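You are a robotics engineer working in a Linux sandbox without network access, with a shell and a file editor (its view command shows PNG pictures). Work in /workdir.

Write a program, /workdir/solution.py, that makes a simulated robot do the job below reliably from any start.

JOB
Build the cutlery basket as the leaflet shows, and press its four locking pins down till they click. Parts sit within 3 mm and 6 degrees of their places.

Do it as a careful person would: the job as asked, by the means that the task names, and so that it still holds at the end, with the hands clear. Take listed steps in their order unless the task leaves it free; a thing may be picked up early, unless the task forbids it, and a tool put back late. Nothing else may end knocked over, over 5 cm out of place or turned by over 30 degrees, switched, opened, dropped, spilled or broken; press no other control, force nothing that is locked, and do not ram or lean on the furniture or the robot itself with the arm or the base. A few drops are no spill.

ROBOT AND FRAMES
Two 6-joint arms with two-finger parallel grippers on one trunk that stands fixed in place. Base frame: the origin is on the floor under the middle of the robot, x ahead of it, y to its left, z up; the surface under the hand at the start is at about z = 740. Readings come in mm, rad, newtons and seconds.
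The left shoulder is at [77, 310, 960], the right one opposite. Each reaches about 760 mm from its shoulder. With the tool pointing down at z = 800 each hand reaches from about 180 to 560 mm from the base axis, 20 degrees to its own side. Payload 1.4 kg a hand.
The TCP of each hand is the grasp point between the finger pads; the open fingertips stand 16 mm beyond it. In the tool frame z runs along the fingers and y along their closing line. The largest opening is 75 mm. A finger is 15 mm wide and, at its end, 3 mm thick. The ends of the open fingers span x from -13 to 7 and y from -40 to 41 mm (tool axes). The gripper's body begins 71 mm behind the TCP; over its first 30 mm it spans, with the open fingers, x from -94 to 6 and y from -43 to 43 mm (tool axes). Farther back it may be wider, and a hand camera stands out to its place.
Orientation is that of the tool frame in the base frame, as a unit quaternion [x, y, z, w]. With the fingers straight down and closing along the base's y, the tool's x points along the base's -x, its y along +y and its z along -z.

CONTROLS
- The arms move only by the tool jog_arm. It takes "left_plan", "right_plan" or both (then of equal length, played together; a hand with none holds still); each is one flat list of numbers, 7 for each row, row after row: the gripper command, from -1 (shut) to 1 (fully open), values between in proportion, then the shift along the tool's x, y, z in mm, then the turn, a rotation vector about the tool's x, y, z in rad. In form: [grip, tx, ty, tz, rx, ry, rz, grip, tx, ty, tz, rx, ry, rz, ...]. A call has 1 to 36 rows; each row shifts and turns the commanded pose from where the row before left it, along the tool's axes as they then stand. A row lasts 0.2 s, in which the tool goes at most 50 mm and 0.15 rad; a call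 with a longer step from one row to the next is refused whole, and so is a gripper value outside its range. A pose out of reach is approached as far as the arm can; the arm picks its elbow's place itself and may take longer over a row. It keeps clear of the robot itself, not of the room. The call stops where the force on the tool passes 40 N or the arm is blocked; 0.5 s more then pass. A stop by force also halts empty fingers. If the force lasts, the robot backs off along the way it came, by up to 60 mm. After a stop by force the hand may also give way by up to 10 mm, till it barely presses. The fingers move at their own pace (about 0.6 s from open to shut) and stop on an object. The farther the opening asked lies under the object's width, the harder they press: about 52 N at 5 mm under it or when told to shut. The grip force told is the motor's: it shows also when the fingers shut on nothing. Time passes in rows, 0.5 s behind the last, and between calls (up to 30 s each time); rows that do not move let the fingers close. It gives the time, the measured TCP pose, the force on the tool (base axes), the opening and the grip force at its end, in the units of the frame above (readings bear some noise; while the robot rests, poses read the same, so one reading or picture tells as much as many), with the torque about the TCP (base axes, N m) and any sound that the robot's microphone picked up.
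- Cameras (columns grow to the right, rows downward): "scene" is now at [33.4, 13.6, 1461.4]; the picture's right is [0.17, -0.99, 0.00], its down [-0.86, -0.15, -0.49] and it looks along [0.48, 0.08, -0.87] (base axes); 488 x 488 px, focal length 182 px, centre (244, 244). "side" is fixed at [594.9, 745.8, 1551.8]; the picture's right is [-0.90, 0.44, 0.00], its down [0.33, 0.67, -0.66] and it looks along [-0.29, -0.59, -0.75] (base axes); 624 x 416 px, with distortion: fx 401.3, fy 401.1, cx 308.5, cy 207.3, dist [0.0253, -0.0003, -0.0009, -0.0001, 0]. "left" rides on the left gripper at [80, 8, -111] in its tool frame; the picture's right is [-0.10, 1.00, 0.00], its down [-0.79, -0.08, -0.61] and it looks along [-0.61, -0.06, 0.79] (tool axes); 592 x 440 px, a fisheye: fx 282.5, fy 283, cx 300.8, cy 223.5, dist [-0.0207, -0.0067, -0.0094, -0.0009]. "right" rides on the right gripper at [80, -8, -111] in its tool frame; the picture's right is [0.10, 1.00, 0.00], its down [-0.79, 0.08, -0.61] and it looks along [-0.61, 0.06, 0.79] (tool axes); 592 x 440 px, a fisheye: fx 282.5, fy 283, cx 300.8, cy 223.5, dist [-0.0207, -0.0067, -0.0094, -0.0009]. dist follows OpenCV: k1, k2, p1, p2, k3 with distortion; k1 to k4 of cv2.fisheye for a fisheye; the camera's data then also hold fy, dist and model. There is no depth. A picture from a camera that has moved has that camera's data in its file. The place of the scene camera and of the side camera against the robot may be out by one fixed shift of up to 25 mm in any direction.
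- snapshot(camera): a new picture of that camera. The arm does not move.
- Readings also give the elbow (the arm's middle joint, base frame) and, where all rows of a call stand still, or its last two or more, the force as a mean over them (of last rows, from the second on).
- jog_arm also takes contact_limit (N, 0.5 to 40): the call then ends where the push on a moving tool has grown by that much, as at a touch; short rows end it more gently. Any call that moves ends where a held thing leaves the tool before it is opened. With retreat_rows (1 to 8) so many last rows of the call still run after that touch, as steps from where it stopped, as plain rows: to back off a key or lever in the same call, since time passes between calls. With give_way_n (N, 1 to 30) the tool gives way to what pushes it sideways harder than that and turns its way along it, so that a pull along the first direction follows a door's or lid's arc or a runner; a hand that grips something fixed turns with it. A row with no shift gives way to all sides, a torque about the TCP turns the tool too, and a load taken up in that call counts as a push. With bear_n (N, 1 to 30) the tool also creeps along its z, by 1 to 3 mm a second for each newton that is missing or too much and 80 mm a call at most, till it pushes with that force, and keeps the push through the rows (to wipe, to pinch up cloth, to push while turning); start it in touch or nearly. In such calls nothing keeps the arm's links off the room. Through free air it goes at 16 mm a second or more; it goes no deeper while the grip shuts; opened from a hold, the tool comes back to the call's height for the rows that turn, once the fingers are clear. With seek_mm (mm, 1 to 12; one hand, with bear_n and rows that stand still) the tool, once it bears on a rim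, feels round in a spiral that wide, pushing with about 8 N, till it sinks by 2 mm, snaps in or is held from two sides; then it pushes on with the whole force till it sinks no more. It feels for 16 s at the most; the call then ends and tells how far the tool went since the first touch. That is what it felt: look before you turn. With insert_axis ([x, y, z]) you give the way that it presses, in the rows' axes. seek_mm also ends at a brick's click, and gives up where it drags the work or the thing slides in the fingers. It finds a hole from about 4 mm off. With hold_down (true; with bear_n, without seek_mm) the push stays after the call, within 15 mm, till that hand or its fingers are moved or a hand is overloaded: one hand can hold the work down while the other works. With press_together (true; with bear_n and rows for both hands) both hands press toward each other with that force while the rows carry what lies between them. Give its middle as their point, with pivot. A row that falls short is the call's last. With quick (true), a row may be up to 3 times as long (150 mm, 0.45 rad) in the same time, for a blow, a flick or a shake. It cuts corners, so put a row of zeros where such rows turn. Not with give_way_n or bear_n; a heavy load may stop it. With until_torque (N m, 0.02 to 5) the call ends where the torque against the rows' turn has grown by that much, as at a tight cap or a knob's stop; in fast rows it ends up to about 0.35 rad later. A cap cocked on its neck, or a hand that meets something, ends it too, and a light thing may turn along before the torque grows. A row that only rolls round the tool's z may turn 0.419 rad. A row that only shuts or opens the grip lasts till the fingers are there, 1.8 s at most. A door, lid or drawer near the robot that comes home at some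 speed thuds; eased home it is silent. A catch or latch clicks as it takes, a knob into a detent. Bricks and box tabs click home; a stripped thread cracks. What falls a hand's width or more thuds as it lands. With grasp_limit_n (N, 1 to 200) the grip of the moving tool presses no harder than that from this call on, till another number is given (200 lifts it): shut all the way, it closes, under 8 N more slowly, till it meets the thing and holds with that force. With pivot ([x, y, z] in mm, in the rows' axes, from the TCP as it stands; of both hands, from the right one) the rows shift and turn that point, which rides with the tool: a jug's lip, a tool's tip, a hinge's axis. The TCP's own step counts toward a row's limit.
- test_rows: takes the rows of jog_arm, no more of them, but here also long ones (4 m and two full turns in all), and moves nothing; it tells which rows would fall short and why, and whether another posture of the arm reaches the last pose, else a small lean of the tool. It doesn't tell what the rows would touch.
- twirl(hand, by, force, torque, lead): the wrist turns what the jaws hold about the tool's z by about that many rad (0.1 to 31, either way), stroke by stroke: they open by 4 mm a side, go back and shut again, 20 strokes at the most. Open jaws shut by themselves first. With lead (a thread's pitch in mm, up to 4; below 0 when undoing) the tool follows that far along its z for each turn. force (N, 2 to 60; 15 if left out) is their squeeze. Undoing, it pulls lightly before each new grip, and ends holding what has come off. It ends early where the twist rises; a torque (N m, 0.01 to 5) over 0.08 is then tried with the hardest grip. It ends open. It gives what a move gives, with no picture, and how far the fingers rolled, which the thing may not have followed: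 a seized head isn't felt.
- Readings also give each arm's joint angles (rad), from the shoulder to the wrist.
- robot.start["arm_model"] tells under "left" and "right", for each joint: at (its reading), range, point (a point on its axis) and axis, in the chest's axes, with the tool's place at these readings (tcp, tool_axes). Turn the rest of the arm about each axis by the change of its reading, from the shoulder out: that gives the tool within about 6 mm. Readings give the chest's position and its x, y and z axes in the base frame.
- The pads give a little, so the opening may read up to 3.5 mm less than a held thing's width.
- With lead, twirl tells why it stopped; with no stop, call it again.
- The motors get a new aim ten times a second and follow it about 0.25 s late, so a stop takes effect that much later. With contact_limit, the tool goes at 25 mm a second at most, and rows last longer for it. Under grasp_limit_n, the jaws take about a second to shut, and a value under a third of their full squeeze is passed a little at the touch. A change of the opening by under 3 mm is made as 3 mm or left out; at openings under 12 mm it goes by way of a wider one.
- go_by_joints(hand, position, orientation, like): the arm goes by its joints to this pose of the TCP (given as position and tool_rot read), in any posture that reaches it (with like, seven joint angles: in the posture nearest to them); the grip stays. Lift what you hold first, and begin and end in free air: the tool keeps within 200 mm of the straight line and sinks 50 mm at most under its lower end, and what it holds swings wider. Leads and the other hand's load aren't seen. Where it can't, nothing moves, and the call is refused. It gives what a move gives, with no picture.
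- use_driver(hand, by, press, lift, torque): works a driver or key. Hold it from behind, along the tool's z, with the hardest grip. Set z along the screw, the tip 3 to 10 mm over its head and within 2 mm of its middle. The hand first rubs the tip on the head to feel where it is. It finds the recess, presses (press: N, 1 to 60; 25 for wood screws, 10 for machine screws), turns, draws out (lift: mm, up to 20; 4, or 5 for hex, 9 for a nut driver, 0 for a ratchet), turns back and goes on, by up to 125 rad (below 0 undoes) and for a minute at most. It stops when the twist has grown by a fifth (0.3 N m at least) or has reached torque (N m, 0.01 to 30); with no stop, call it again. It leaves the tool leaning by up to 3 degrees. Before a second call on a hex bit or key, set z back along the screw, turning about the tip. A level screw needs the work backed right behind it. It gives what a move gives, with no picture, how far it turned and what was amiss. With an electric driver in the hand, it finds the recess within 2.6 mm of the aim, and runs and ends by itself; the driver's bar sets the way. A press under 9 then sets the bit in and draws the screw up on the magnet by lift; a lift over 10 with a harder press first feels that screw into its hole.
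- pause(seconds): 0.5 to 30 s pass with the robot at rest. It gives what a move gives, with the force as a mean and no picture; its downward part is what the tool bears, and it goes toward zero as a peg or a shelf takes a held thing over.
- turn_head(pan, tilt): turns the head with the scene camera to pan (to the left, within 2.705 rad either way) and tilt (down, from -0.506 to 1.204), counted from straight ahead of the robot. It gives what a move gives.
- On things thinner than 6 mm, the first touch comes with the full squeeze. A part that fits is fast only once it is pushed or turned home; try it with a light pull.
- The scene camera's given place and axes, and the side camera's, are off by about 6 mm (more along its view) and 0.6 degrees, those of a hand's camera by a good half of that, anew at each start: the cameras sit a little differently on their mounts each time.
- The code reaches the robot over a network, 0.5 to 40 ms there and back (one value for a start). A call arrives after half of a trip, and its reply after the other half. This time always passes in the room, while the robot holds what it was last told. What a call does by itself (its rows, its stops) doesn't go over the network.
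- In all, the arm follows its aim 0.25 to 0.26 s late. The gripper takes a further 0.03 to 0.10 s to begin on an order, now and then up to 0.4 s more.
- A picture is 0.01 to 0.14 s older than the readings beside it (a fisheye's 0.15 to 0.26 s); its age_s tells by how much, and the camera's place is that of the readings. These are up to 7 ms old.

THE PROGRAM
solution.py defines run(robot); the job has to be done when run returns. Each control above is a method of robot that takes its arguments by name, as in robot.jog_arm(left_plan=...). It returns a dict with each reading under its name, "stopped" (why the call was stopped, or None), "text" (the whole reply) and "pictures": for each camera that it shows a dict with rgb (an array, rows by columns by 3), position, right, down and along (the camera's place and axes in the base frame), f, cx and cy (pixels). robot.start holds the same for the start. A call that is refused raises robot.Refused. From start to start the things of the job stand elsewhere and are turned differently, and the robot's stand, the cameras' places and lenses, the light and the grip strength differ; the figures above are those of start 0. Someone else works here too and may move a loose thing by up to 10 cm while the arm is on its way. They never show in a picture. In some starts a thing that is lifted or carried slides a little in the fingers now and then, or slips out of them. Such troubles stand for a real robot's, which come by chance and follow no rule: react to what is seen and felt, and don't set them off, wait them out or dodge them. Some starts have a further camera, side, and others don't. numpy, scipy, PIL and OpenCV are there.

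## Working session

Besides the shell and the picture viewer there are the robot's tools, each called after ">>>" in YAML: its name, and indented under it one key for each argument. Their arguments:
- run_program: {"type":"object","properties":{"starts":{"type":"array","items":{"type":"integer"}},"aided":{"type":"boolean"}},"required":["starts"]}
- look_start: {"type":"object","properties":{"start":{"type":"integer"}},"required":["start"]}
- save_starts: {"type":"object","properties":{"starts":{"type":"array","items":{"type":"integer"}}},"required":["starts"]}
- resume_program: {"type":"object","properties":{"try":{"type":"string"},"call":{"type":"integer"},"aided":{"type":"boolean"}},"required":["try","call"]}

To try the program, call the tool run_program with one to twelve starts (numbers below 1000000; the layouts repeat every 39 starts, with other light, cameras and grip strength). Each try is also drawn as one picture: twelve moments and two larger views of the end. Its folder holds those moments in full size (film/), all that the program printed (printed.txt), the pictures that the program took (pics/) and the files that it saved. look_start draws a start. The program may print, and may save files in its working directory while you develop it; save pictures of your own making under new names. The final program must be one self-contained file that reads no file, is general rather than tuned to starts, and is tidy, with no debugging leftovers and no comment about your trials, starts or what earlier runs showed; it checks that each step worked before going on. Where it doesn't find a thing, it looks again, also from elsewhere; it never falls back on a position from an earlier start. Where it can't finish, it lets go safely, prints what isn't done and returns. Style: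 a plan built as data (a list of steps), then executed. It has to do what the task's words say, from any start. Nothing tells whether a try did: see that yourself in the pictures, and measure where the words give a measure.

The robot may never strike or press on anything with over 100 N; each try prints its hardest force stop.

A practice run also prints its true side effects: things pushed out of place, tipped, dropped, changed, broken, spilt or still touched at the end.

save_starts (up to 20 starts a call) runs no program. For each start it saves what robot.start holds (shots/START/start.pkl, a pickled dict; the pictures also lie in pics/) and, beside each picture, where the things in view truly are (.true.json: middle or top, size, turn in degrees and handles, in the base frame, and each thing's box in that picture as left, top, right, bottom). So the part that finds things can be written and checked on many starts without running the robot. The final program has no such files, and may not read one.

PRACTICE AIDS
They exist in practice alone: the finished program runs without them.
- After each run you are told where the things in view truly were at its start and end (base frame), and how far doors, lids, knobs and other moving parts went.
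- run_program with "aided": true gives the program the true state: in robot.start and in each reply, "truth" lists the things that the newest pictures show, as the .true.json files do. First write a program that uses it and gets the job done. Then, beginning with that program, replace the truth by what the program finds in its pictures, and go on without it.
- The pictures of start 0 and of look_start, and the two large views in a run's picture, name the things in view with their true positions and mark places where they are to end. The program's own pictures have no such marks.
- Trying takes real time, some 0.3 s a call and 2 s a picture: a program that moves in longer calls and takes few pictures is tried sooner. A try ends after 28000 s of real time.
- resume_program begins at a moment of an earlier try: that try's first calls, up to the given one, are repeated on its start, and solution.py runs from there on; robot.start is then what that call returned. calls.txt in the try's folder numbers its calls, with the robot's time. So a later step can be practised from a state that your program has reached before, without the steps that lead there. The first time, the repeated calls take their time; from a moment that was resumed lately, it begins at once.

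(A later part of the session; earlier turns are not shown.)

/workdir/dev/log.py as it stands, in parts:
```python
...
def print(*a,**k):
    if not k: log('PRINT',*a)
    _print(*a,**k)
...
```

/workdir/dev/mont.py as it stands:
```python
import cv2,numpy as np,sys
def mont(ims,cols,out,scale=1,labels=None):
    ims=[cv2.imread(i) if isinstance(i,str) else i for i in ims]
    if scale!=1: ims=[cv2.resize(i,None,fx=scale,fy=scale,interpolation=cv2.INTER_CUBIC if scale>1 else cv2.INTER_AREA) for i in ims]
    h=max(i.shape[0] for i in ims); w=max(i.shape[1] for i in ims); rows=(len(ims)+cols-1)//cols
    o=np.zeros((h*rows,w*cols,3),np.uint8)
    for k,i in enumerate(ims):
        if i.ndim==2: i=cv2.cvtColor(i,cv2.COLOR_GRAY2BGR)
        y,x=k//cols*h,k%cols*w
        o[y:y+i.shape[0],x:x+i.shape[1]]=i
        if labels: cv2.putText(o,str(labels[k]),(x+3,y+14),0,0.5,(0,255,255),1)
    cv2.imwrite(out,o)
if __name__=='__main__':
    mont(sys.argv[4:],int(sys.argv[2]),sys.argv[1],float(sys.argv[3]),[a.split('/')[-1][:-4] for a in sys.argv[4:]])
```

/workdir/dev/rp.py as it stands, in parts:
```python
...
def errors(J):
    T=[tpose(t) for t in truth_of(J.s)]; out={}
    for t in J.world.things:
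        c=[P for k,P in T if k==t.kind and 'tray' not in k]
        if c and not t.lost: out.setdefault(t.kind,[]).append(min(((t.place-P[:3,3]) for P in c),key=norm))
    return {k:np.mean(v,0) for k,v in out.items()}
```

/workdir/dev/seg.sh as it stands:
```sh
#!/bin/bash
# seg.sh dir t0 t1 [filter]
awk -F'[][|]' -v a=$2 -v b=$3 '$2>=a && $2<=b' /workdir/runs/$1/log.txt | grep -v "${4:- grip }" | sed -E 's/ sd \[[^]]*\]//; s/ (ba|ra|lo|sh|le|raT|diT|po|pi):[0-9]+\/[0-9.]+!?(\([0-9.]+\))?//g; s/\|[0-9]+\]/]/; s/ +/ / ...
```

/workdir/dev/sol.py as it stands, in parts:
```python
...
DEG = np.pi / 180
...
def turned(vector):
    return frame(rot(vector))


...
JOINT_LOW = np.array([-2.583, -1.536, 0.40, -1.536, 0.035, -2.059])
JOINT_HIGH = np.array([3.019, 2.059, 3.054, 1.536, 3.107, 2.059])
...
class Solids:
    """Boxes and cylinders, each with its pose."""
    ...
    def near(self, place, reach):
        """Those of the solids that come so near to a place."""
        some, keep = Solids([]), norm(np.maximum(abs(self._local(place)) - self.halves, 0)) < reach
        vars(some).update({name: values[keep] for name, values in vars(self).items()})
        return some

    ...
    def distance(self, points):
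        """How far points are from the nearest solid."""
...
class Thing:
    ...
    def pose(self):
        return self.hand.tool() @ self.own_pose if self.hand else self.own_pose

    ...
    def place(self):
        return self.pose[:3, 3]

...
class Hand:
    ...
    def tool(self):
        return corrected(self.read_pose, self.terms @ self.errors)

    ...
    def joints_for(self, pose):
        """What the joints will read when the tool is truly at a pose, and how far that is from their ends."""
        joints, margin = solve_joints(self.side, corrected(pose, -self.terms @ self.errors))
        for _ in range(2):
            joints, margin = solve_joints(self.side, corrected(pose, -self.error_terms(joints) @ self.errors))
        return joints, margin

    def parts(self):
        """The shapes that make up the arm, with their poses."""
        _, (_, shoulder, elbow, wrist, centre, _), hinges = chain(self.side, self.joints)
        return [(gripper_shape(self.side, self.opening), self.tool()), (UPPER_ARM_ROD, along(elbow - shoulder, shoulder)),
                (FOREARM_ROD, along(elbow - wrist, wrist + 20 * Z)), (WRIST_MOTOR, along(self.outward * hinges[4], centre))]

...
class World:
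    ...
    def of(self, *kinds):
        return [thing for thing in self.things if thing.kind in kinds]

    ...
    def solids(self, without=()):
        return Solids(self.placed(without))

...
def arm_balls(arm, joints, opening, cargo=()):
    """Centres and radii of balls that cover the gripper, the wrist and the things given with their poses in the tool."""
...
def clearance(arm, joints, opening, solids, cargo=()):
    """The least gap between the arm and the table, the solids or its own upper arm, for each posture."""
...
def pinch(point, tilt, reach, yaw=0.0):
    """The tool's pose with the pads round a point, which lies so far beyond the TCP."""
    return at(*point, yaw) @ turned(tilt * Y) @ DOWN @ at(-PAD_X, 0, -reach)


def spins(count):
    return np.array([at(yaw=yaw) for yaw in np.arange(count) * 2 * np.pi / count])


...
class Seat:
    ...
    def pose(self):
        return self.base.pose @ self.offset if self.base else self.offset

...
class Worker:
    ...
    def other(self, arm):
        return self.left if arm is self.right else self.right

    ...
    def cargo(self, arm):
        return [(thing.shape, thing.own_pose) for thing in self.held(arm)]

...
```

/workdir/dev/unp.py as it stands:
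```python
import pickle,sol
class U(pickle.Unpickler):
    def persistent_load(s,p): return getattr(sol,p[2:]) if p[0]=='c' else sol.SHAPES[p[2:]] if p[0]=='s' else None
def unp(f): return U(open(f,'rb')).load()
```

View /workdir/runs/019_start5/film.png

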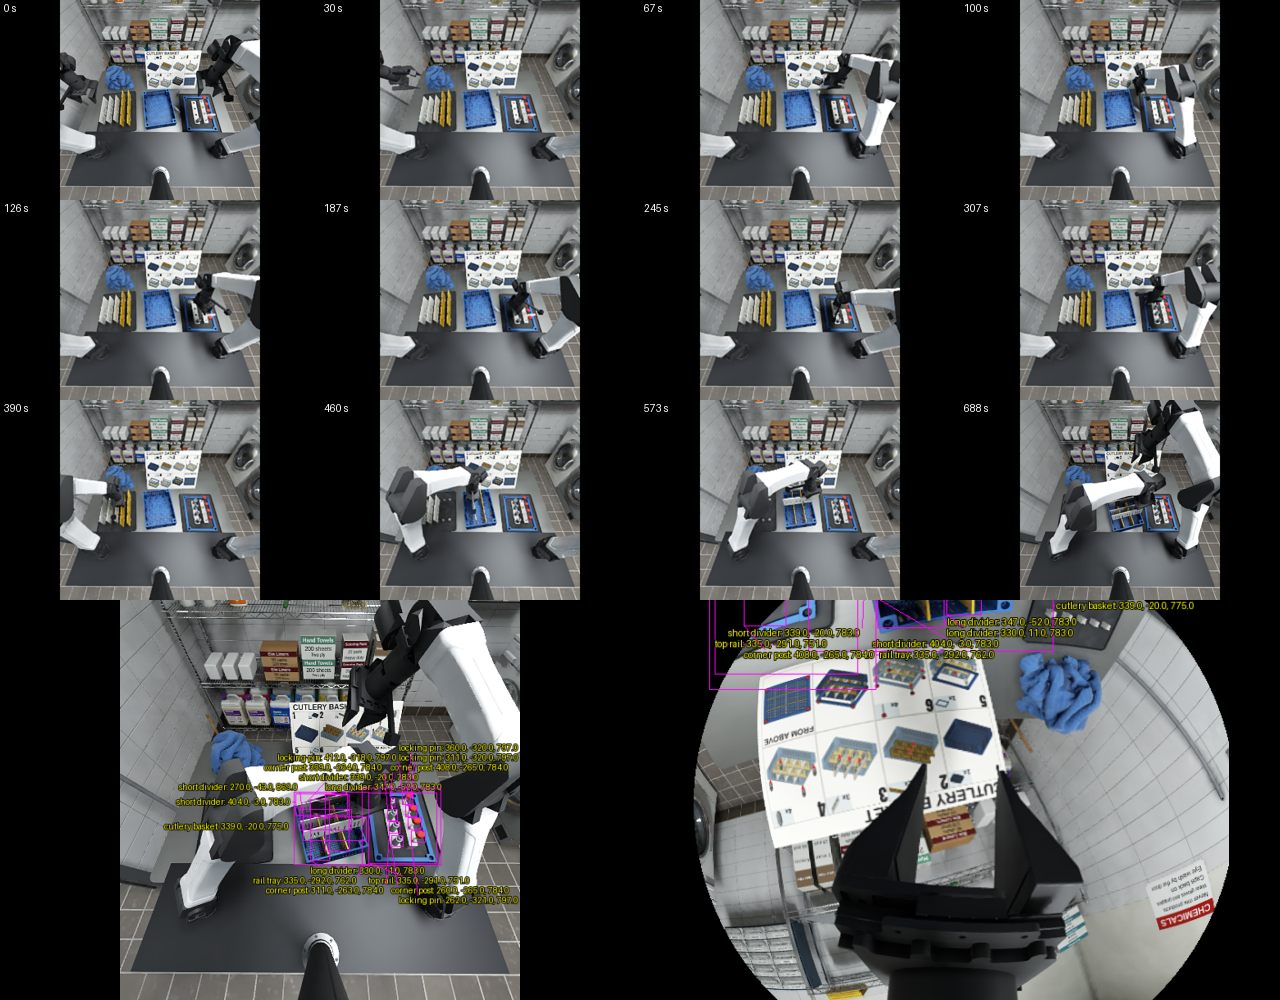

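```bash
cd /workdir/dev && cat > t25.py <<'EOF'
from sol import *
from unp import unp
np.set_printoptions(precision=2,suppress=True,linewidth=200)
for f in sys.argv[1:] if (sys:=__import__('sys')) else 0:
    J=unp('/workdir/runs/'+f); print(f)
    for a in J.arms:
        o=J.other(a); c,r=arm_balls(a,a.joints,a.opening,J.cargo(a))
        print('  ',a.side,a.joints,a.tool()[:3,3].round(),[ (round(float((d:=Solids([p]).distance(c)-r).min())),int(d.argmin()-len(d))) for p in o.parts()])
EOF
python3 t25.py 019_start5/job334.pkl 019_start5/job340.pkl 019_start5/job346.pkl 019_start5/job372.pkl; cd ..; grep -h "TEXT" runs/01[5-9]_*/log.txt | grep -v "heard" | sed -E 's/^\[[0-9|]+\] +//; s/[0-9.]+/N/g' | sort | uniq -c | sort -rn | cut -c1-200; grep -B6 -A3 "fell short" runs/019_start15/log.txt | cut -c1-200
```

```text
019_start5/job334.pkl
   right [0.55 0.35 1.49 1.14 1.37 0.53] [344. -57. 971.] [(-4, -18), (294, -6), (60, -4), (2, -5)]
   left [ 0.76  0.35  1.44  1.19  1.56 -0.22] [324.  50. 970.] [(-8, -87), (238, -4), (18, -5), (0, -5)]
019_start5/job340.pkl
   right [0.49 0.33 1.19 1.45 1.35 0.47] [ 344.  -80. 1050.] [(-1, -104), (289, -6), (63, -12), (-10, -22)]
   left [ 0.81  0.36  1.42  1.16  1.48 -0.25] [310.  20. 973.] [(-13, -5), (219, -5), (84, -5), (31, -5)]
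019_start5/job346.pkl
   right [0.46 0.37 1.1  1.51 1.35 0.45] [ 351.  -86. 1059.] [(7, -116), (293, -6), (65, -18), (-10, -22)]
   left [ 0.82  0.36  1.42  1.16  1.49 -0.25] [310.  19. 973.] [(-10, -5), (211, -5), (94, -5), (42, -5)]
019_start5/job372.pkl
   right [0.38 0.65 0.48 1.53 1.32 0.36] [ 457.  -78. 1114.] [(14, -6), (235, -6), (-3, -6), (4, -6)]
   left [ 1.02  0.72  1.05  1.19  1.48 -0.27] [290. -92. 926.] [(-9, -4), (56, -5), (47, -4), (92, -4)]
    104 TEXT stops so far: N
      9 TEXT stopped in row N (right hand): the held thing left the tool; the commanded pose is now the measured one
      9 TEXT right hand out of reach, approached as far as the arm can: row N (row N: the arm would meet the other arm; short by N mm and N rad)
      4 TEXT the right forearm leant on something, up to N N
      4 TEXT stopped in row N (left hand): the held thing left the tool; the commanded pose is now the measured one
      3 TEXT left hand out of reach, approached as far as the arm can: row N (row N: the arm would meet the other arm; short by N mm and N rad)
      2 TEXT stopped in row N (right hand): the arm was blocked (hand on something outside); the commanded pose is now the measured one
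      1 TEXT right hand out of reach, approached as far as the arm can: row N (row N: the arm would meet the robot's body; short by N mm and N rad)
      1 TEXT right hand out of reach, approached as far as the arm can: row N (row N: the arm can't take that pose from this posture; short by N mm and N rad)
[968|520]   v192 r ba:110/0.74(2.3) pi*:50/0.72 rel [ 0.2 -1.6 54.9] sd [0.3 1.  0.4] in [40.4 -2.1 83.4] t-e [ 0.  -1.1 -0.8] tilt 1
[968|521]   v193 l ba:262/0.72 pi*:31/0.52 rel [ 0.9 -1.8 55.1] sd [0.2 0.6 0.3] in [40.9 -2.1 83. ] t-e [ 0.2 -0.6 -1. ] tilt 1
[970|522]   push 0 [321.5 141.5 844.1] F [-0.6 -2.1 -2.1]
[973|524]   push 2 [327.6 156.  824.9] F [-2.1 -1.8 10.4]
[974|525]   push 0 [328.  156.1 825.3] F [-2.2 -3.   8. ]
[976|526]   TEXT right hand out of reach, approached as far as the arm can: row 1 (row 1: the arm can't take that pose from this posture; short by 0.0 mm and 0.087 rad)
[977|527] PRINT Setback: the right arm fell short of its aim
[978|528]   grip 40 39.7
[982|531]   grip 32 32.2
[983|532] TAKE pin right cost 1.7 at [ 482.3 -293.2  748.2] tool z [0.17, 0.03, -0.99] phi -10 grip [-4.   0.  95.4] 40 q [-0.   0.6  1.5  0.8  1.5  0. ]
```

```bash
cd /workdir && dev/seg.sh 019_start15 925 985 "xx" | cut -c1-170; cd dev; python3 - <<'EOF'
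from sol import *
from unp import unp
import glob
np.set_printoptions(precision=2,suppress=True,linewidth=200)
J=unp(glob.glob('/workdir/runs/019_start15/job*.pkl')[0])
a=J.right; print(a.joints,JOINT_LOW,JOINT_HIGH,a.lags)
EOF
sed -n 1,200p /workdir/src/a_base.py | grep -n "def solve_joints" -A32
```

```text
[932] v182 r t-e [-0.4 -0.3 -0.6] tilt 3
[934] run 0 [0.5 0.4 -1.2] 
[934] v183 r t-e [-0.4 -0.2 -0.6] tilt 3
[939] run 22 [0.5 -1.3 0.7] 
[940] grip 0 22.6
[942] FIT pin seat [323.4 144.6 799.] basket
[949] v184 r pi*:68/0.66 rel [1.6 -3.8 113.9] in [42. -2.1 83.] t-e [0.9 -0. -0.6] tilt 2
[953] v185 l pi*:65/0.81 rel [2. -3.3 113.5] in [41.6 -2.2 82.4] t-e [0.6 0.1 -1.2] tilt 2
[956] run 0 [0.6 2.1 -2.1] 
[956] v186 r pi*:69/0.68 rel [2.6 -0.5 96.4] in [41.6 -2.2 82.3] t-e [0.8 0.1 -2.1] tilt 1
[956] v187 l pi*:62/0.64 rel [2.1 -0.2 96.1] in [41.3 -2.2 82.7] t-e [0.6 -0.3 -1.8] tilt 1
[958] run 0 [-0.1 -0.7 -0.6] 
[958] v188 r pi*:69/0.67 rel [-1.3 -0.6 89.8] in [41.4 -2.1 82.7] t-e [1.9 -0.4 -1.6] tilt 0
[958] v189 l pi*:61/0.61 rel [-1.3 -0.6 89.8] in [41.4 -2.1 82.7] t-e [1.8 -0.4 -1.6] tilt 1
[962] run 9 [0.3 -0. -0.4] 
[964] push 3 [320.3 140.8 856.5] F [1.6 2.7 0.1]
[964] v190 r pi*:57/0.72 rel [2.4 -1.9 68.1] in [41.3 -2.1 82.8] t-e [0.4 -0.5 -1.] tilt 1
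[964] v191 l pi*:43/0.56 rel [1.8 -1.7 68.3] in [40.8 -2.1 83.1] t-e [0.2 -0.7 -1.1] tilt 1
[965] push 0 [321.9 142.4 858.5] F [1.8 1.9 0.9]
[968] push 3 [321.3 140.7 842.7] F [1.2 0.5 -0.4]
[968] v192 r pi*:50/0.72 rel [0.2 -1.6 54.9] in [40.4 -2.1 83.4] t-e [0. -1.1 -0.8] tilt 1
[968] v193 l pi*:31/0.52 rel [0.9 -1.8 55.1] in [40.9 -2.1 83.] t-e [0.2 -0.6 -1.] tilt 1
[970] push 0 [321.5 141.5 844.1] F [-0.6 -2.1 -2.1]
[973] push 2 [327.6 156. 824.9] F [-2.1 -1.8 10.4]
[974] push 0 [328. 156.1 825.3] F [-2.2 -3. 8.]
[976] TEXT right hand out of reach, approached as far as the arm can: row 1 (row 1: the arm can't take that pose from this posture; short by 0.0 mm an
[977] PRINT Setback: the right arm fell short of its aim
[978] grip 40 39.7
[982] grip 32 32.2
[983] TAKE pin right cost 1.7 at [482.3 -293.2 748.2] tool z [0.17, 0.03, -0.99] phi -10 grip [-4. 0. 95.4] 40 q [-0. 0.6 1.5 0.8 1.5 0.]
[ 1.02  0.62  1.29  0.62  1.41 -0.22] [-2.58 -1.54  0.4  -1.54  0.04 -2.06] [3.02 2.06 3.05 1.54 3.11 2.06] [[-0.01 -0.02 -0.01 -0.01 -0.01 -0.01]
 [ 0.01  0.02  0.01  0.01  0.01  0.01]]
165:def solve_joints(side, pose):
166-    """Joint angles for tool poses, and how far (rad) they keep from the joints' ends."""
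167-    pose = sided(side, pose)
168-    tool_x, tool_z = pose[..., :3, 0], pose[..., :3, 2]
169-    centre = pose[..., :3, 3] - HAND * tool_z - TCP_OFFSET * tool_x - SHOULDER
170-    swing = np.arctan2(centre[..., 1], centre[..., 0])
171-    out = np.stack([np.cos(swing), np.sin(swing), 0 * swing], -1)
172-    pitch = np.arctan2(dot(tool_z, out), tool_z[..., 2]) % (2 * np.pi)
173-    lean = np.arccos(np.clip(dot(tool_z, np.cross(Z, out)), -1, 1))
174-    axes = wrist_axes(swing, pitch, lean)[3]
175-    roll = np.arctan2(dot(tool_x, axes[..., 1]), dot(tool_x, axes[..., 0]))
176-    reach = dot(centre, out) - SHOULDER_OUT - WRIST * np.sin(pitch)
177-    rise = centre[..., 2] - WRIST * np.cos(pitch)
178-    cos = (reach ** 2 + rise ** 2 - UPPER_ARM ** 2 - FOREARM ** 2) / (2 * UPPER_ARM * FOREARM)
179-    bend = np.arccos(np.clip(cos, -1, 1))
180-    lift = np.arctan2(reach, rise) - np.arctan2(FOREARM * np.sin(bend), UPPER_ARM + FOREARM * np.cos(bend))
181-    elbow = bend + FOREARM_BEND
182-    q = np.stack([swing, lift, elbow, pitch - lift - elbow, lean, roll], -1)
183-    return q, np.minimum(q - JOINT_LOW, JOINT_HIGH - q).min(-1) - np.maximum(cos - 1, 0)
184-
185-
186-def gravity_loads(side, q):
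187-    """The weight's torque on each joint, in rough units (kg m)."""
188-    pose, points, hinges = chain(side, q)
189-    elbow, wrist, centre = (points[..., i, :] for i in (2, 3, 4))
190-    masses = [(2, 1.3, (points[..., 1, :] + elbow) / 2), (3, 1.0, (elbow + wrist) / 2), (4, 0.45, (wrist + centre) / 2),
191-              (6, 0.8, centre + 60 * pose[..., :3, 2] + 8 * pose[..., :3, 0])]
192-    loads = np.zeros(np.shape(q))
193-    for joints, mass, place in masses:
194-        torque = dot(np.cross(place[..., None, :] - points, -Z), hinges)
195-        loads[..., :joints] += mass / 1000 * torque[..., :joints]
196-    return loads
197-
```

```bash
cd /workdir && grep -B22 -A14 "Setback: a pin hasn't" runs/019_start26/log.txt | sed -E 's/ sd \[[^]]*\]//; s/ (ba|ra|lo|sh|le|raT|diT|po):[0-9]+\/[0-9.]+!?(\([0-9.]+\))?//g; s/ +/ /g' | cut -c1-170; grep -B8 -A22 "was blocked" runs/019_start26/log.txt | sed -E 's/ sd \[[^]]*\]//; s/ (ba|ra|lo|sh|le|raT|diT|po):[0-9]+\/[0-9.]+!?(\([0-9.]+\))?//g; s/ +/ /g' | cut -c1-170
```

```text
[1011|559] v210 l pi*:20/0.58 rel [ 0.2 -1. 51. ] in [55.2 0.3 73.4] t-e [ 0.7 -0.8 -2.1] tilt 1
[1013|560] push 0 [379.5 144.1 840.9] F [-0.2 -0.3 0.5]
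[1016|562] push 2 [390.7 161.3 827.1] F [-1.6 -2.8 11.2]
[1018|563] push 0 [391. 162.5 827.8] F [-0.6 -2.6 8.8]
[1019|564] grip 40 39.7
[1021|566] v211 l pi:0/0.00! rel [-0.1 -0. 38.4] t-e [0.5 0.7 1.5] tilt 1
[1021|567] v212 r pi:61/0.68 rel [-0.6 -0.3 39.7] t-e [-0.5 -1.4 0.3] tilt 1
[1021|567] PRESS pin [ 563.1 -107.3 927.5] 41.3
[1030|570] TRUEMOVE rail tray [ 534. -260. 762.] [ 554. -261. 762.]
[1030|570] v213 r pi:63/0.62 rel [ 0.5 0.2 41.3] t-e [-0.6 0.5 -0.3] tilt 1
[1031|571] grip 0 0.0
[1034|572] run 0 [-3. -0.1 -2.7] 
[1036|573] run 0 [-0.4 -0.7 -1. ] 
[1038|574] run 3 [ 0.2 0.1 -0.5] 
[1040|575] push 9 [ 541.3 -115.5 912. ] F [-1. -0.8 0.1]
[1044|577] push 14 [ 522.6 -128.7 838.8] F [-1.4 -0.8 6.4]
[1046|578] push 19 [ 524.7 -129.4 835.2] F [-1.8 -1.3 11.5]
[1047|579] push 24 [ 522.2 -131.2 828.4] F [-3.6 -1.3 13.6]
[1049|580] push 30 [ 520.7 -131.6 827. ] F [-4.4 -3. 20.4]
[1051|581] push 0 [ 542.3 -123.5 849. ] F [-1.1 -0.9 -0.9]
[1054|583] grip 40 39.9
[1054|584] v214 r pi:39/0.00! rel [ 0.7 0.2 -0. ] t-e [ 0.4 0.4 40. ] tilt 1
[1054|584] PRINT Setback: a pin hasn't clicked
[1056|585] grip 40 39.9
[1059|588] grip 42 42.2
[1060|589] PRESS pin [ 563.2 -106.6 886.2] 0
[1062|591] v215 r pi:38/0.00! rel [ 0.7 0.2 -0. ] t-e [ 0.4 0.4 40. ] tilt 1
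[1063|592] grip 0 0.0
[1066|593] run 0 [ -7.4 -1.7 -30.7] 
[1068|594] run 0 [ -8.2 -3.1 -29.8] 
[1070|595] run 0 [ -7.9 -3.3 -29.5] 
[1073|596] run 3 [ -7.8 -4. -37.8] 
[1074|597] push 9 [ 567.4 -103.9 922.6] F [-2.3 -1.1 21.9]
[1079|599] push 14 [ 567.4 -104.9 922.1] F [-3.5 -0.6 21.7]
[1080|600] TEXT stops so far: 1
[1080|600] TEXT stopped in row 5 (right hand): the arm was blocked (hand on something outside); the commanded pose is now the measured one
[1080|600] PRINT Setback: the right arm was stopped in row 5 (right hand): the arm was blocked (hand on something outside); the commanded pose is now the measured one
[1063|592] grip 0 0.0
[1066|593] run 0 [ -7.4 -1.7 -30.7] 
[1068|594] run 0 [ -8.2 -3.1 -29.8] 
[1070|595] run 0 [ -7.9 -3.3 -29.5] 
[1073|596] run 3 [ -7.8 -4. -37.8] 
[1074|597] push 9 [ 567.4 -103.9 922.6] F [-2.3 -1.1 21.9]
[1079|599] push 14 [ 567.4 -104.9 922.1] F [-3.5 -0.6 21.7]
[1080|600] TEXT stops so far: 1
[1080|600] TEXT stopped in row 5 (right hand): the arm was blocked (hand on something outside); the commanded pose is now the measured one
[1080|600] PRINT Setback: the right arm was stopped in row 5 (right hand): the arm was blocked (hand on something outside); the commanded pose is now the measured one
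[1082|601] TEXT stops so far: 1
[1082|601] grip 32 31.9
[1082|602] TEXT stops so far: 1
[1083|603] TEXT stops so far: 1
[1083|603] grip 42 42.2
[1084|604] TEXT stops so far: 1
[1084|604] PRESS pin [ 563.2 -106.5 886.2] 0
[1086|605] TEXT stops so far: 1
[1086|606] v216 r pi:38/0.00! rel [ 0.7 0.2 -0. ] t-e [-0.6 0.4 39. ] tilt 0
[1087|607] TEXT stops so far: 1
[1087|607] grip 0 0.0
[1090|608] TEXT stops so far: 1
[1090|608] run 0 [ -6.9 -2. -30.9] 
[1092|609] TEXT stops so far: 1
[1092|609] run 0 [ -7.7 -4. -29.7] 
[1094|610] TEXT stops so far: 1
[1094|610] run 0 [ -7.5 -3.8 -29.4] 
[1097|611] TEXT stops so far: 1
[1097|611] run 3 [ -7.8 -3.9 -38.1] 
[1099|612] TEXT stops so far: 1
[1099|612] push 9 [ 568. -104.4 923.8] F [-3. -1.1 21.5]
[1101|613] TEXT stops so far: 1
```

```bash
cd /workdir && for d in runs/019_* runs/018_*; do echo -n "$(basename $d): "; grep "PRESS" $d/log.txt | awk '{print substr($3,1,2) ":" $NF}' | tr '\n' ' '; echo; done; grep -A16 "PRESS pin" runs/019_start1/log.txt | sed -E 's/ sd \[[^]]*\]//; s/ (ba|ra|lo|sh|le|raT|diT|po):[0-9]+\/[0-9.]+!?(\([0-9.]+\))?//g; s/ +/ /g' | cut -c1-130 | head -34
```

```text
019_start1: pi:40.2 pi:27.9 pi:19.1 pi:16.2 
019_start11: sh:2.8 pi:28.5 pi:14.5 pi:5.0 pi:8.6 
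019_start13: po:2.7 pi:8.3 pi:8.8 pi:22.0 pi:20.0 
019_start15: pi:29.1 pi:9.0 pi:39.5 pi:17.8 
019_start17: sh:2.5 pi:24.8 pi:25.7 pi:14.3 pi:7.9 
019_start22: pi:6.9 pi:25.1 pi:17.7 pi:29.4 
019_start26: pi:41.3 pi:0 pi:0 pi:27.6 pi:35.7 pi:39.7 
019_start3: pi:25.3 pi:14.4 pi:20.1 pi:25.9 
019_start37: pi:23.9 pi:39.4 pi:29.1 pi:13.3 
019_start5: 
019_start8: lo:5.2 lo:2.6 pi:12.8 pi:20.9 pi:40.0 pi:17.4 
019_start9: 
018_start1: 
018_start14: pi:6.2 pi:39.7 pi:19.8 pi:28.7 
018_start2: pi:25.0 pi:41.4 pi:18.5 pi:25.2 
018_start20: pi:3.9 pi:10.2 pi:22.3 pi:24.1 
018_start22: 
018_start26: 
018_start30: sh:15.8 sh:14.4 pi:29.3 pi:13.1 pi:14.9 pi:8.5 
018_start34: lo:2.7 pi:14.4 pi:20.1 pi:15.9 pi:5.3 
018_start37: sh:6.6 pi:26.1 pi:33.4 pi:36.9 pi:38.2 
018_start4: pi:26.5 pi:40.9 pi:15.5 pi:38.9 
018_start5: pi:16.9 pi:10.8 pi:11.3 pi:21.6 
018_start9: 
[884|514] PRESS pin [525.5 50.4 926.9] 40.2
[894|517] v190 l pi:58/0.65 rel [ 0.6 -0.3 40.3] t-e [-1.1 0.3 -0.5] tilt 0
[895|518] grip 0 0.0
[898|519] run 0 [-0.5 -0.6 -0.6] 
[900|520] run 3 [ 0.9 -0.5 -2.8] 
[902|521] push 9 [517.8 53.4 928.9] F [ 1.1 -0.6 6.6]
[904|522] TEXT heard: snap
[906|523] push 0 [521.4 52.5 889.2] F [-1.6 -0.3 4.9]
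[909|525] grip 40 40.0
[909|526] v191 l pi:38/0.83(2.3) rel [ 0.8 -0.4 -2.3] t-e [-1.5 0.5 1.1] tilt 1
[909|526] PRESS pin [ 522.7 -132.2 914. ] 27.9
[919|529] v192 r pi:38/0.92(2.0) pi:52/0.68 rel [ 0.2 0.5 27.9] t-e [-1.5 0.1 0.2] tilt 0
[921|530] grip 0 0.0
[923|531] run 0 [ 0.9 -0.1 2.8] 
[926|532] run 0 [0.7 0.2 0.9] 
[928|533] run 3 [ 0.8 0.2 -2.1] 
[930|534] push 9 [ 517.8 -133.6 914.7] F [1. 0.2 8.7]
[932|535] TEXT heard: snap
[933|536] push 0 [ 520. -133.6 888.8] F [0.5 0.6 3.9]
[936|538] grip 40 40.0
[936|539] v193 r pi:38/0.88(1.8) rel [ 0.5 0.5 -1.9] t-e [-1.9 0. 1. ] tilt 0
[936|539] PRESS pin [269.9 49.1 906.5] 19.1
[947|542] v194 l pi:38/0.87 rel [-0.3 0.1 19.1] t-e [ 0. 1.1 -1.2] tilt 0
[948|543] grip 0 0.0
[951|544] run 0 [ 2. -1.4 3.1] 
[953|545] run 0 [-0.8 1.5 -1. ] 
[956|546] run 3 [-0. -0. -2.3] 
[957|547] push 9 [269.9 50. 902.3] F [-0.5 -0.1 8.3]
[959|548] TEXT heard: snap
[960|549] push 0 [269.9 50.2 887.2] F [-0.2 -0.7 8.7]
[963|551] grip 40 40.0
[963|552] v195 l pi:38/0.88(1.9) rel [-0.2 0.3 -2. ] t-e [-0.1 0.5 -0.1] tilt 1
[963|552] PRESS pin [ 269.8 -132.3 903.1] 16.2
[973|555] v196 r pi:39/0.91 rel [ 0. -0.1 16.2] t-e [-0.9 1.1 0.2] tilt 0
```

```bash
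cd /workdir && dev/seg.sh 019_start9 929 970 "xx" | cut -c1-170; ls runs/019_start9/*.pkl; grep -n "FOREARM_BEND\|^UPPER_ARM\|^SHOULDER" src/a_base.py | head -5; cd runs/019_start9; python3 ../../dev/mont.py /tmp/m.png 2 1.0 v172.jpg v173.jpg; cat ../../dev/t21.py
```

```text
[930] v171 r rel [-0.1 -0.1 0.1] t-e [0.1 -0.3 -0.4] tilt 180
[930] TAKE post right cost 20.0 at [742.5 -227.4 768.4] tool z [0.78, 0.01, -0.63] phi -90 grip [-12. 0. 7.] 32 q [0.1 1.4 0.6 0.3 1.6 0.2]
[942] v172 r 
[942] PRINT Setback: the right arm can't reach its goal
[943] grip 32 32.6
[945] grip 32 32.3
[946] TAKE post right cost 17.9 at [741.4 -228.4 769.2] tool z [0.75, 0.27, -0.61] phi 80 grip [11.3 0. 5.] 42 q [0. 1.4 0.6 0.3 1.3 0.1]
[954] v173 r 
[954] PRINT Setback: the right arm can't reach its goal
[955] grip 42 42.6
[957] grip 32 32.3
[958] PRINT Setback: no hand can take a post to its seat
[964] grip 42 42.6
[966] grip 32 32.3
[967] PRINT Setback: no hand can take a post to its seat
runs/019_start9/job112.pkl
runs/019_start9/job120.pkl
runs/019_start9/job150.pkl
runs/019_start9/job475.pkl
runs/019_start9/job481.pkl
runs/019_start9/job485.pkl
runs/019_start9/job489.pkl
runs/019_start9/job493.pkl
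runs/019_start9/job497.pkl
113:SHOULDER = np.array([60.0, -300.0, 960.1])
114:SHOULDER_OUT, UPPER_ARM, WRIST, HAND, TCP_OFFSET = 20.0, 264.0, 74.0, 166.3, 44.0
115:FOREARM, FOREARM_BEND = np.hypot(245, 60), np.arctan2(60, 245)
144:    wrist = elbow + link(FOREARM, q[1] + q[2] - FOREARM_BEND)
181:    elbow = bend + FOREARM_BEND
from ds import *
from fake import *
way=HANDLING['post']
for s in map(int,sys.argv[1:]):
    J=true_job2(s); w=J.world
    if s in S2:
        V,T,tp=views2(s); C=J.rail.pose@inverse([P for k,P in T if k=='rail'][0]); w.of('leaflet')[0].own_pose=C@[P for k,P in T if k=='leaflet'][0]
    for p in w.of('post'):
        if p.rack or p.tilt<20: continue
        rows=[]
        for arm in w.hands:
            st=Stances(arm,p.pose,way.turns,way.grips,way.gaps,50,w.solids(w.hands))
            for g in range(len(way.grips)):
                if st.costs[g].min()<30:
                    t,c=st.best(g)
                    if t is not None: rows.append((c,arm,g,t,st))
        rows.sort(key=lambda r:r[0]); 
        if not rows: print(s,p.place.round(),'none'); continue
        if rows[0][0]<4 and rows[0][0]+way.costs[rows[0][2]]<12: continue
        print(s,'post',p.place.round(),'axis',p.pose[:3,2].round(2),'basket',J.basket.place[:2],round(yaw_of(J.basket.pose)/DEG))
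        for c,arm,g,t,st in rows[:1]+sorted(rows,key=lambda r:r[0]+way.costs[r[2]])[:1]:
            q=st.joints[g,t]; gaps={th.kind:clearance(arm,q,way.gaps[g],Solids([(th.shape,th.pose)])).min().round(1) for th in w.things[::-1] if th is not p}
            G=way.grips[g]; k=min(gaps,key=gaps.get); tab=clearance(arm,q,way.gaps[g],Solids([])).min()
            print('   ',arm.side,f'pick {c:.1f} grip {way.costs[g]:.1f} posture {st.costs[g,t]:.1f} phi',round(np.degrees(np.arctan2(-G[0,2],-G[2,2]))),way.gaps[g],'z',st.poses[g,t][:3,2].round(2),'q',q[0].round(1),k,gaps[k],'table/self',tab.round(1))
```

View /tmp/m.png

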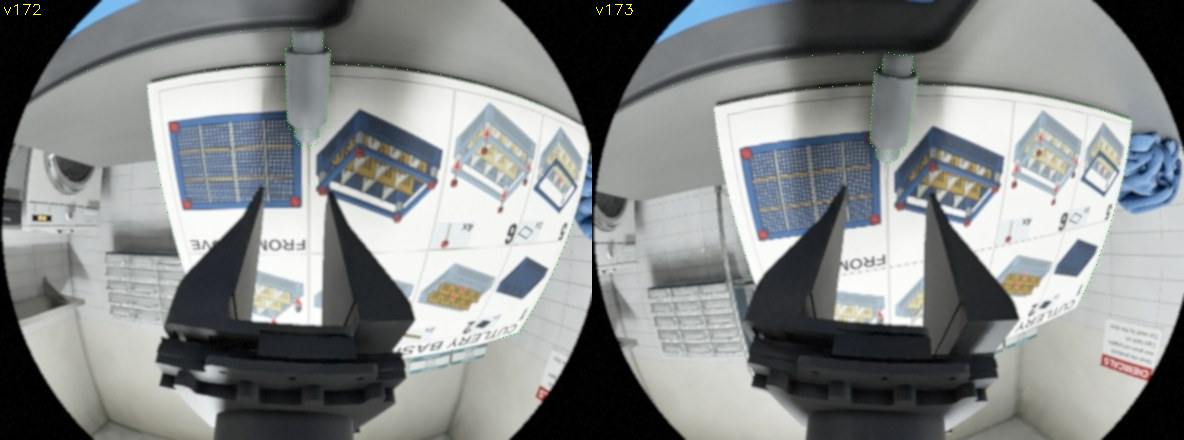

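```bash
cd /workdir/dev && cat > t26.py <<'EOF'
from sol import *
import sys
from unp import unp
np.set_printoptions(precision=2,suppress=True,linewidth=200)
for f in sys.argv[1:]:
    J=unp('/workdir/runs/'+f); w=J.world; arm=J.right
    p=max(w.of('post'),key=lambda t:t.place[0]); print(f,p.place,p.pose[:3,2],'tray',J.rail_tray.place,'err',arm.errors[12:15], arm.terms@arm.errors)
    G=[(z,t,r) for z in (0,10,16,22) for t in range(-120,121,5) for r in (2,8,12,15)]
    grips=np.array([pinch((0,0,z),t*DEG,r) for z,t,r in G]); turns=np.vstack([spins(48),spins(48)@turned(np.pi*X)])
    P=p.pose@turns@grips[:,None]
    q,m=arm.joints_for(P); ok=(m>0.03)
    idx=np.argwhere(ok); sol=w.solids(w.hands).near(p.place,400)
    gaps=np.concatenate([clearance(arm,q[ok][i:i+500],32,sol) for i in range(0,ok.sum(),500)])
    qq=q[ok]; slack=516*(np.cos((.4-.24)/2)-np.cos((qq[:,2]-.24)/2))
    for lo,hi in ((0,5),(5,10),(10,15),(15,25),(25,99)):
        sel=np.flatnonzero((slack>=lo)&(slack<hi)); sel=sel[np.argsort(-gaps[sel])][:3]
        for i in sel:
            g,t=idx[i]; near={th.kind:clearance(arm,qq[i],32,Solids([(th.shape,th.pose)])).round(1) for th in w.things[::-1]}; k=min(near,key=near.get)
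            print('  slack',round(slack[i]),'gap',gaps[i].round(1),k,G[g],'z',P[g,t][:3,2],'y',P[g,t][:3,1],'q',qq[i])
EOF
python3 t26.py 019_start9/job475.pkl 019_start9/job481.pkl
```

```text
019_start9/job475.pkl [ 741.41 -228.37  769.19] [ 0.76 -0.01  0.65] tray [ 539.17 -344.25  739.84] err [-3.66  2.4   2.01] [-3.11  1.49  6.13 -0.05 -0.04  0.  ]
  slack 1 gap 4.2 post (16, 85, 12) z [ 0.69  0.27 -0.67] y [-0.17  0.96  0.21] q [0.03 1.47 0.44 0.47 1.28 0.1 ]
  slack 3 gap 4.2 rail (16, 85, 15) z [ 0.71  0.02 -0.7 ] y [-0.01  1.    0.02] q [0.1  1.42 0.51 0.46 1.6  0.13]
  slack 3 gap 4.2 post (16, 85, 15) z [ 0.69  0.27 -0.67] y [-0.17  0.96  0.21] q [0.02 1.44 0.51 0.44 1.28 0.09]
  slack 8 gap 3.8 rail (0, -100, 15) z [ 0.75  0.27 -0.61] y [-0.17  0.96  0.21] q [0.02 1.38 0.63 0.27 1.28 0.12]
  slack 8 gap 3.8 rail (0, 80, 15) z [ 0.75  0.27 -0.61] y [-0.17  0.96  0.21] q [0.02 1.38 0.63 0.27 1.28 0.12]
  slack 8 gap 2.3 rail tray (22, 85, 15) z [ 0.69  0.27 -0.67] y [-0.17  0.96  0.21] q [0.02 1.39 0.62 0.37 1.28 0.09]
  slack 12 gap -0.7 rail (16, -105, 15) z [ 0.8   0.26 -0.54] y [-0.17  0.96  0.21] q [0.02 1.36 0.71 0.14 1.29 0.14]
  slack 13 gap -2.5 rail (10, 80, 12) z [ 0.75  0.27 -0.61] y [-0.17  0.96  0.21] q [0.03 1.36 0.73 0.21 1.29 0.12]
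  slack 12 gap -3.2 rail (16, -105, 15) z [ 0.82  0.01 -0.57] y [-0.01  1.    0.02] q [0.1  1.34 0.71 0.17 1.61 0.12]
  slack 16 gap -0.7 rail (10, 80, 15) z [ 0.75  0.27 -0.61] y [-0.17  0.96  0.21] q [0.02 1.33 0.76 0.2  1.29 0.12]
  slack 20 gap -3.0 rail (16, 80, 15) z [ 0.75  0.27 -0.61] y [-0.17  0.96  0.21] q [0.02 1.31 0.82 0.16 1.29 0.12]
  slack 17 gap -3.4 rail (10, -105, 15) z [ 0.8   0.26 -0.54] y [-0.17  0.96  0.21] q [0.02 1.33 0.78 0.09 1.29 0.14]
  slack 26 gap -11.2 rail (16, -110, 15) z [ 0.85  0.26 -0.47] y [-0.17  0.96  0.21] q [ 0.02  1.3   0.9  -0.09  1.3   0.16]
  slack 31 gap -11.7 rail tray (10, 75, 15) z [ 0.8   0.26 -0.54] y [-0.17  0.96  0.21] q [ 0.02  1.27  0.96 -0.03  1.29  0.14]
  slack 31 gap -12.6 rail tray (10, -110, 15) z [ 0.85  0.26 -0.47] y [-0.17  0.96  0.21] q [ 0.03  1.28  0.95 -0.12  1.3   0.16]
019_start9/job481.pkl [ 741.87 -229.53  768.48] [-0.84 -0.02 -0.54] tray [ 539.23 -344.25  739.83] err [-3.79  2.44  2.  ] [-2.22 -0.32  4.15 -0.05 -0.05  0.  ]
  slack 1 gap 4.2 rail (0, -105, 15) z [ 0.73  0.15 -0.66] y [-0.1   0.99  0.11] q [0.06 1.46 0.44 0.44 1.44 0.1 ]
  slack 1 gap 4.2 rail (0, 75, 15) z [ 0.73  0.15 -0.66] y [-0.1   0.99  0.11] q [0.06 1.46 0.44 0.44 1.44 0.1 ]
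  slack 3 gap 3.7 rail (16, -110, 15) z [ 0.77  0.27 -0.57] y [-0.17  0.96  0.22] q [0.02 1.45 0.5  0.3  1.29 0.13]
  slack 7 gap 4.2 rail (10, 75, 15) z [ 0.72  0.27 -0.64] y [-0.17  0.96  0.22] q [0.02 1.39 0.61 0.33 1.28 0.11]
  slack 5 gap 3.7 rail (10, 75, 12) z [ 0.72  0.27 -0.64] y [-0.17  0.96  0.22] q [0.02 1.42 0.57 0.35 1.28 0.11]
  slack 8 gap 1.3 rail (10, -110, 15) z [ 0.77  0.27 -0.57] y [-0.17  0.96  0.22] q [0.02 1.4  0.62 0.23 1.29 0.13]
  slack 12 gap 3.4 rail (16, 75, 15) z [ 0.72  0.27 -0.64] y [-0.17  0.96  0.22] q [0.02 1.35 0.71 0.28 1.28 0.11]
  slack 10 gap 1.6 rail (16, 75, 12) z [ 0.72  0.27 -0.64] y [-0.17  0.96  0.22] q [0.02 1.38 0.67 0.29 1.28 0.11]
  slack 14 gap -2.0 rail (16, 75, 15) z [ 0.73  0.15 -0.66] y [-0.1   0.99  0.11] q [0.06 1.33 0.74 0.27 1.44 0.1 ]
  slack 17 gap 1.4 rail (22, 75, 15) z [ 0.72  0.27 -0.64] y [-0.17  0.96  0.22] q [0.02 1.32 0.78 0.23 1.28 0.11]
  slack 15 gap -0.3 rail (22, 75, 12) z [ 0.72  0.27 -0.64] y [-0.17  0.96  0.22] q [0.02 1.34 0.75 0.24 1.28 0.11]
  slack 16 gap -2.2 rail (0, -110, 15) z [ 0.77  0.27 -0.57] y [-0.17  0.96  0.22] q [0.02 1.34 0.76 0.15 1.29 0.13]
  slack 29 gap -7.7 rail tray (16, 70, 15) z [ 0.77  0.27 -0.57] y [-0.17  0.96  0.22] q [0.02 1.28 0.93 0.04 1.29 0.13]
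  slack 26 gap -9.5 rail tray (16, 70, 12) z [ 0.77  0.27 -0.57] y [-0.17  0.96  0.22] q [0.02 1.29 0.9  0.05 1.29 0.13]
  slack 34 gap -11.0 rail tray (22, 70, 15) z [ 0.77  0.27 -0.57] y [-0.17  0.96  0.22] q [0.02 1.26 0.98 0.01 1.29 0.13]
```

```bash
cd /workdir && F='s/ sd \[[^]]*\]//; s/ (ba|ra|lo|sh|le|raT|diT):[0-9]+\/[0-9.]+!?(\([0-9.]+\))?//g; s/ +/ /g; s/\|[0-9]+\]/]/'; for s in 37 8 11; do echo "== $s"; grep -B7 -A1 "Setback" runs/019_start$s/log.txt | grep -v " grip [0-9]" | sed -E "$F" | cut -c1-175; done
```

```text
== 37
[278] TAKE post right cost 33.5 at [ 558.2 -236.8 749. ] tool z [0.63, 0.34, -0.7] phi 50 grip [ 7.3 0. 20. ] 32 q [ 0. 0.8 1.9 -0.2 1.2 -0.4]
[297] v40 r po:55/0.41! t-e [ 0.4 -0.5 2. ] tilt 90
[300] run 0 [0.1 1.6 0.1] 
[300] v41 r po:59/0.43! t-e [ 0.5 -0.5 2. ] tilt 90
[302] run 0 [0.9 0.6 0.3] 
[302] v42 r po:59/0.58(1.4) t-e [ 0.6 -1. 0.2] tilt 90
[307] run 22 [-5.7 0.3 -9.9] 
[307] PRINT Setback: the fingers don't get round the post
--
[870] TAKE rail right cost 3.9 at [ 487.7 -394.9 743.9] tool z [-0.0, -0.0, -1.0] phi 0 grip [-23. 97.2 18. ] 32 q [ 0. 1. 1.3 0.9 1.5 -0. ]
[874] v164 r t-e [ 0.4 -0.4 0.4] tilt 0
[876] run 0 [ 1.2 0.8 -0. ] 
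[876] v165 r t-e [ 0.4 -0.4 0.5] tilt 0
[880] run 22 [-1.9 -0.6 -1.8] 
[884] TEXT stopped in row 8 (right hand): the held thing left the tool; the commanded pose is now the measured one
[884] PRINT Setback: the right arm was stopped in row 8 (right hand): the held thing left the tool; the commanded pose is now the measured one
--
[1134] TRUEMOVE rail tray [ 483. -371. 762.] [ 483. -366. 762.]
[1134] v224 r pi:62/0.78 t-e [-0.6 -0. -0.5] tilt 4
[1137] run 0 [-0.9 -2.3 2.1] 
[1137] v225 r pi:63/0.84 t-e [-0.7 -0.1 -0.4] tilt 4
[1140] run 0 [-0.8 -0.8 0.2] 
[1140] v226 r pi:63/0.83 t-e [-0.7 0. -0.4] tilt 4
[1144] run 22 [ -2.6 -2. -13.9] 
[1144] PRINT Setback: the fingers don't get round the pin
--
[1153] v227 r pi:64/0.71(2.2) pi:64/0.72(1.1) t-e [ 0.2 -2.9 -0.3] tilt 4
[1156] run 0 [ 0. -1.4 -1.7] 
[1156] RECON rail tray [-1.5 7.2 -0. ]
[1156] v228 r pi:62/0.22! t-e [ 0.4 -2. -0.3] tilt 4
[1158] run 0 [-0.7 -0.6 -0. ] 
[1158] v229 r pi:64/0.23! t-e [ 0.5 -2. -0.3] tilt 4
[1163] run 22 [-1.8 -0.2 -7.1] 
[1163] PRINT Setback: the fingers don't get round the pin
== 8
[197] v36 l po*:21/0.55(1.2) rel [ 2.3 -9. 4.9] in [-7.5 -0.5 26.4] t-e [ 1. -5.5 -1.8] tilt 149
[198] push 3 [ 357.3 -250.8 753.1] F [0.1 0.7 2.7]
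[202] push 8 [ 356.9 -249.6 751.2] F [ 1.2 -0.3 7.4]
[204] push 0 [ 356.9 -250.7 753.1] F [ 0.2 -0.3 1.2]
[207] v37 l po:32/0.52(2.4) rel [ 0.1 -0. 2.4] t-e [ 3.6 9. -13.4] tilt 90
[207] v38 r po:49/0.12! rel [ 0.2 -0.1 2.5] t-e [ 3.6 9. -13.5] tilt 90
[207] PRINT Setback: the post isn't where it was
--
[687] TAKE post left cost 3.1 at [ 306.4 -242. 785.2] tool z [0.12, -0.49, -0.87] phi -30 grip [-3.6 0. 10.2] 42 q [ 1.1 1.1 0.8 0.6 1.4 -0.1]
[698] v117 l po:72/0.72 t-e [ 0.7 -0.9 -1.4] tilt 0
[701] run 0 [ 0.4 -2.6 5. ] 
[701] v118 l po:72/0.65 t-e [ 0.8 -1. -1.5] tilt 0
[704] run 0 [-0.6 0.4 -0.1] 
[704] v119 l po:72/0.68 t-e [ 0.8 -1.1 -1.6] tilt 0
[708] run 22 [ -1. 2.5 -10.5] 
[708] PRINT Setback: the fingers don't get round the post
== 11
[798] v158 l pi*:23/0.66 rel [ 4.5 -6.7 49.1] in [50.4 -0.8 79. ] t-e [ 4. -9. -2.7] tilt 16
[800] push 0 [ 540.7 -123.3 838.7] F [-0.1 0.2 0.5]
[804] push 2 [ 543.1 -131.6 793.5] F [-0.8 -1.7 3.7]
[805] push 0 [ 543.6 -131.5 793.9] F [-1.3 -1.7 2. ]
[808] v159 l pi:26/0.05! rel [-0. -0. 5.] t-e [ -2.8 -16.9 -6.5] tilt 1
[808] v160 r pi:38/0.03! rel [-0. -0. 5.] t-e [ -2.7 -16.8 -6.5] tilt 1
[808] PRINT Setback: the pin isn't where it was
```

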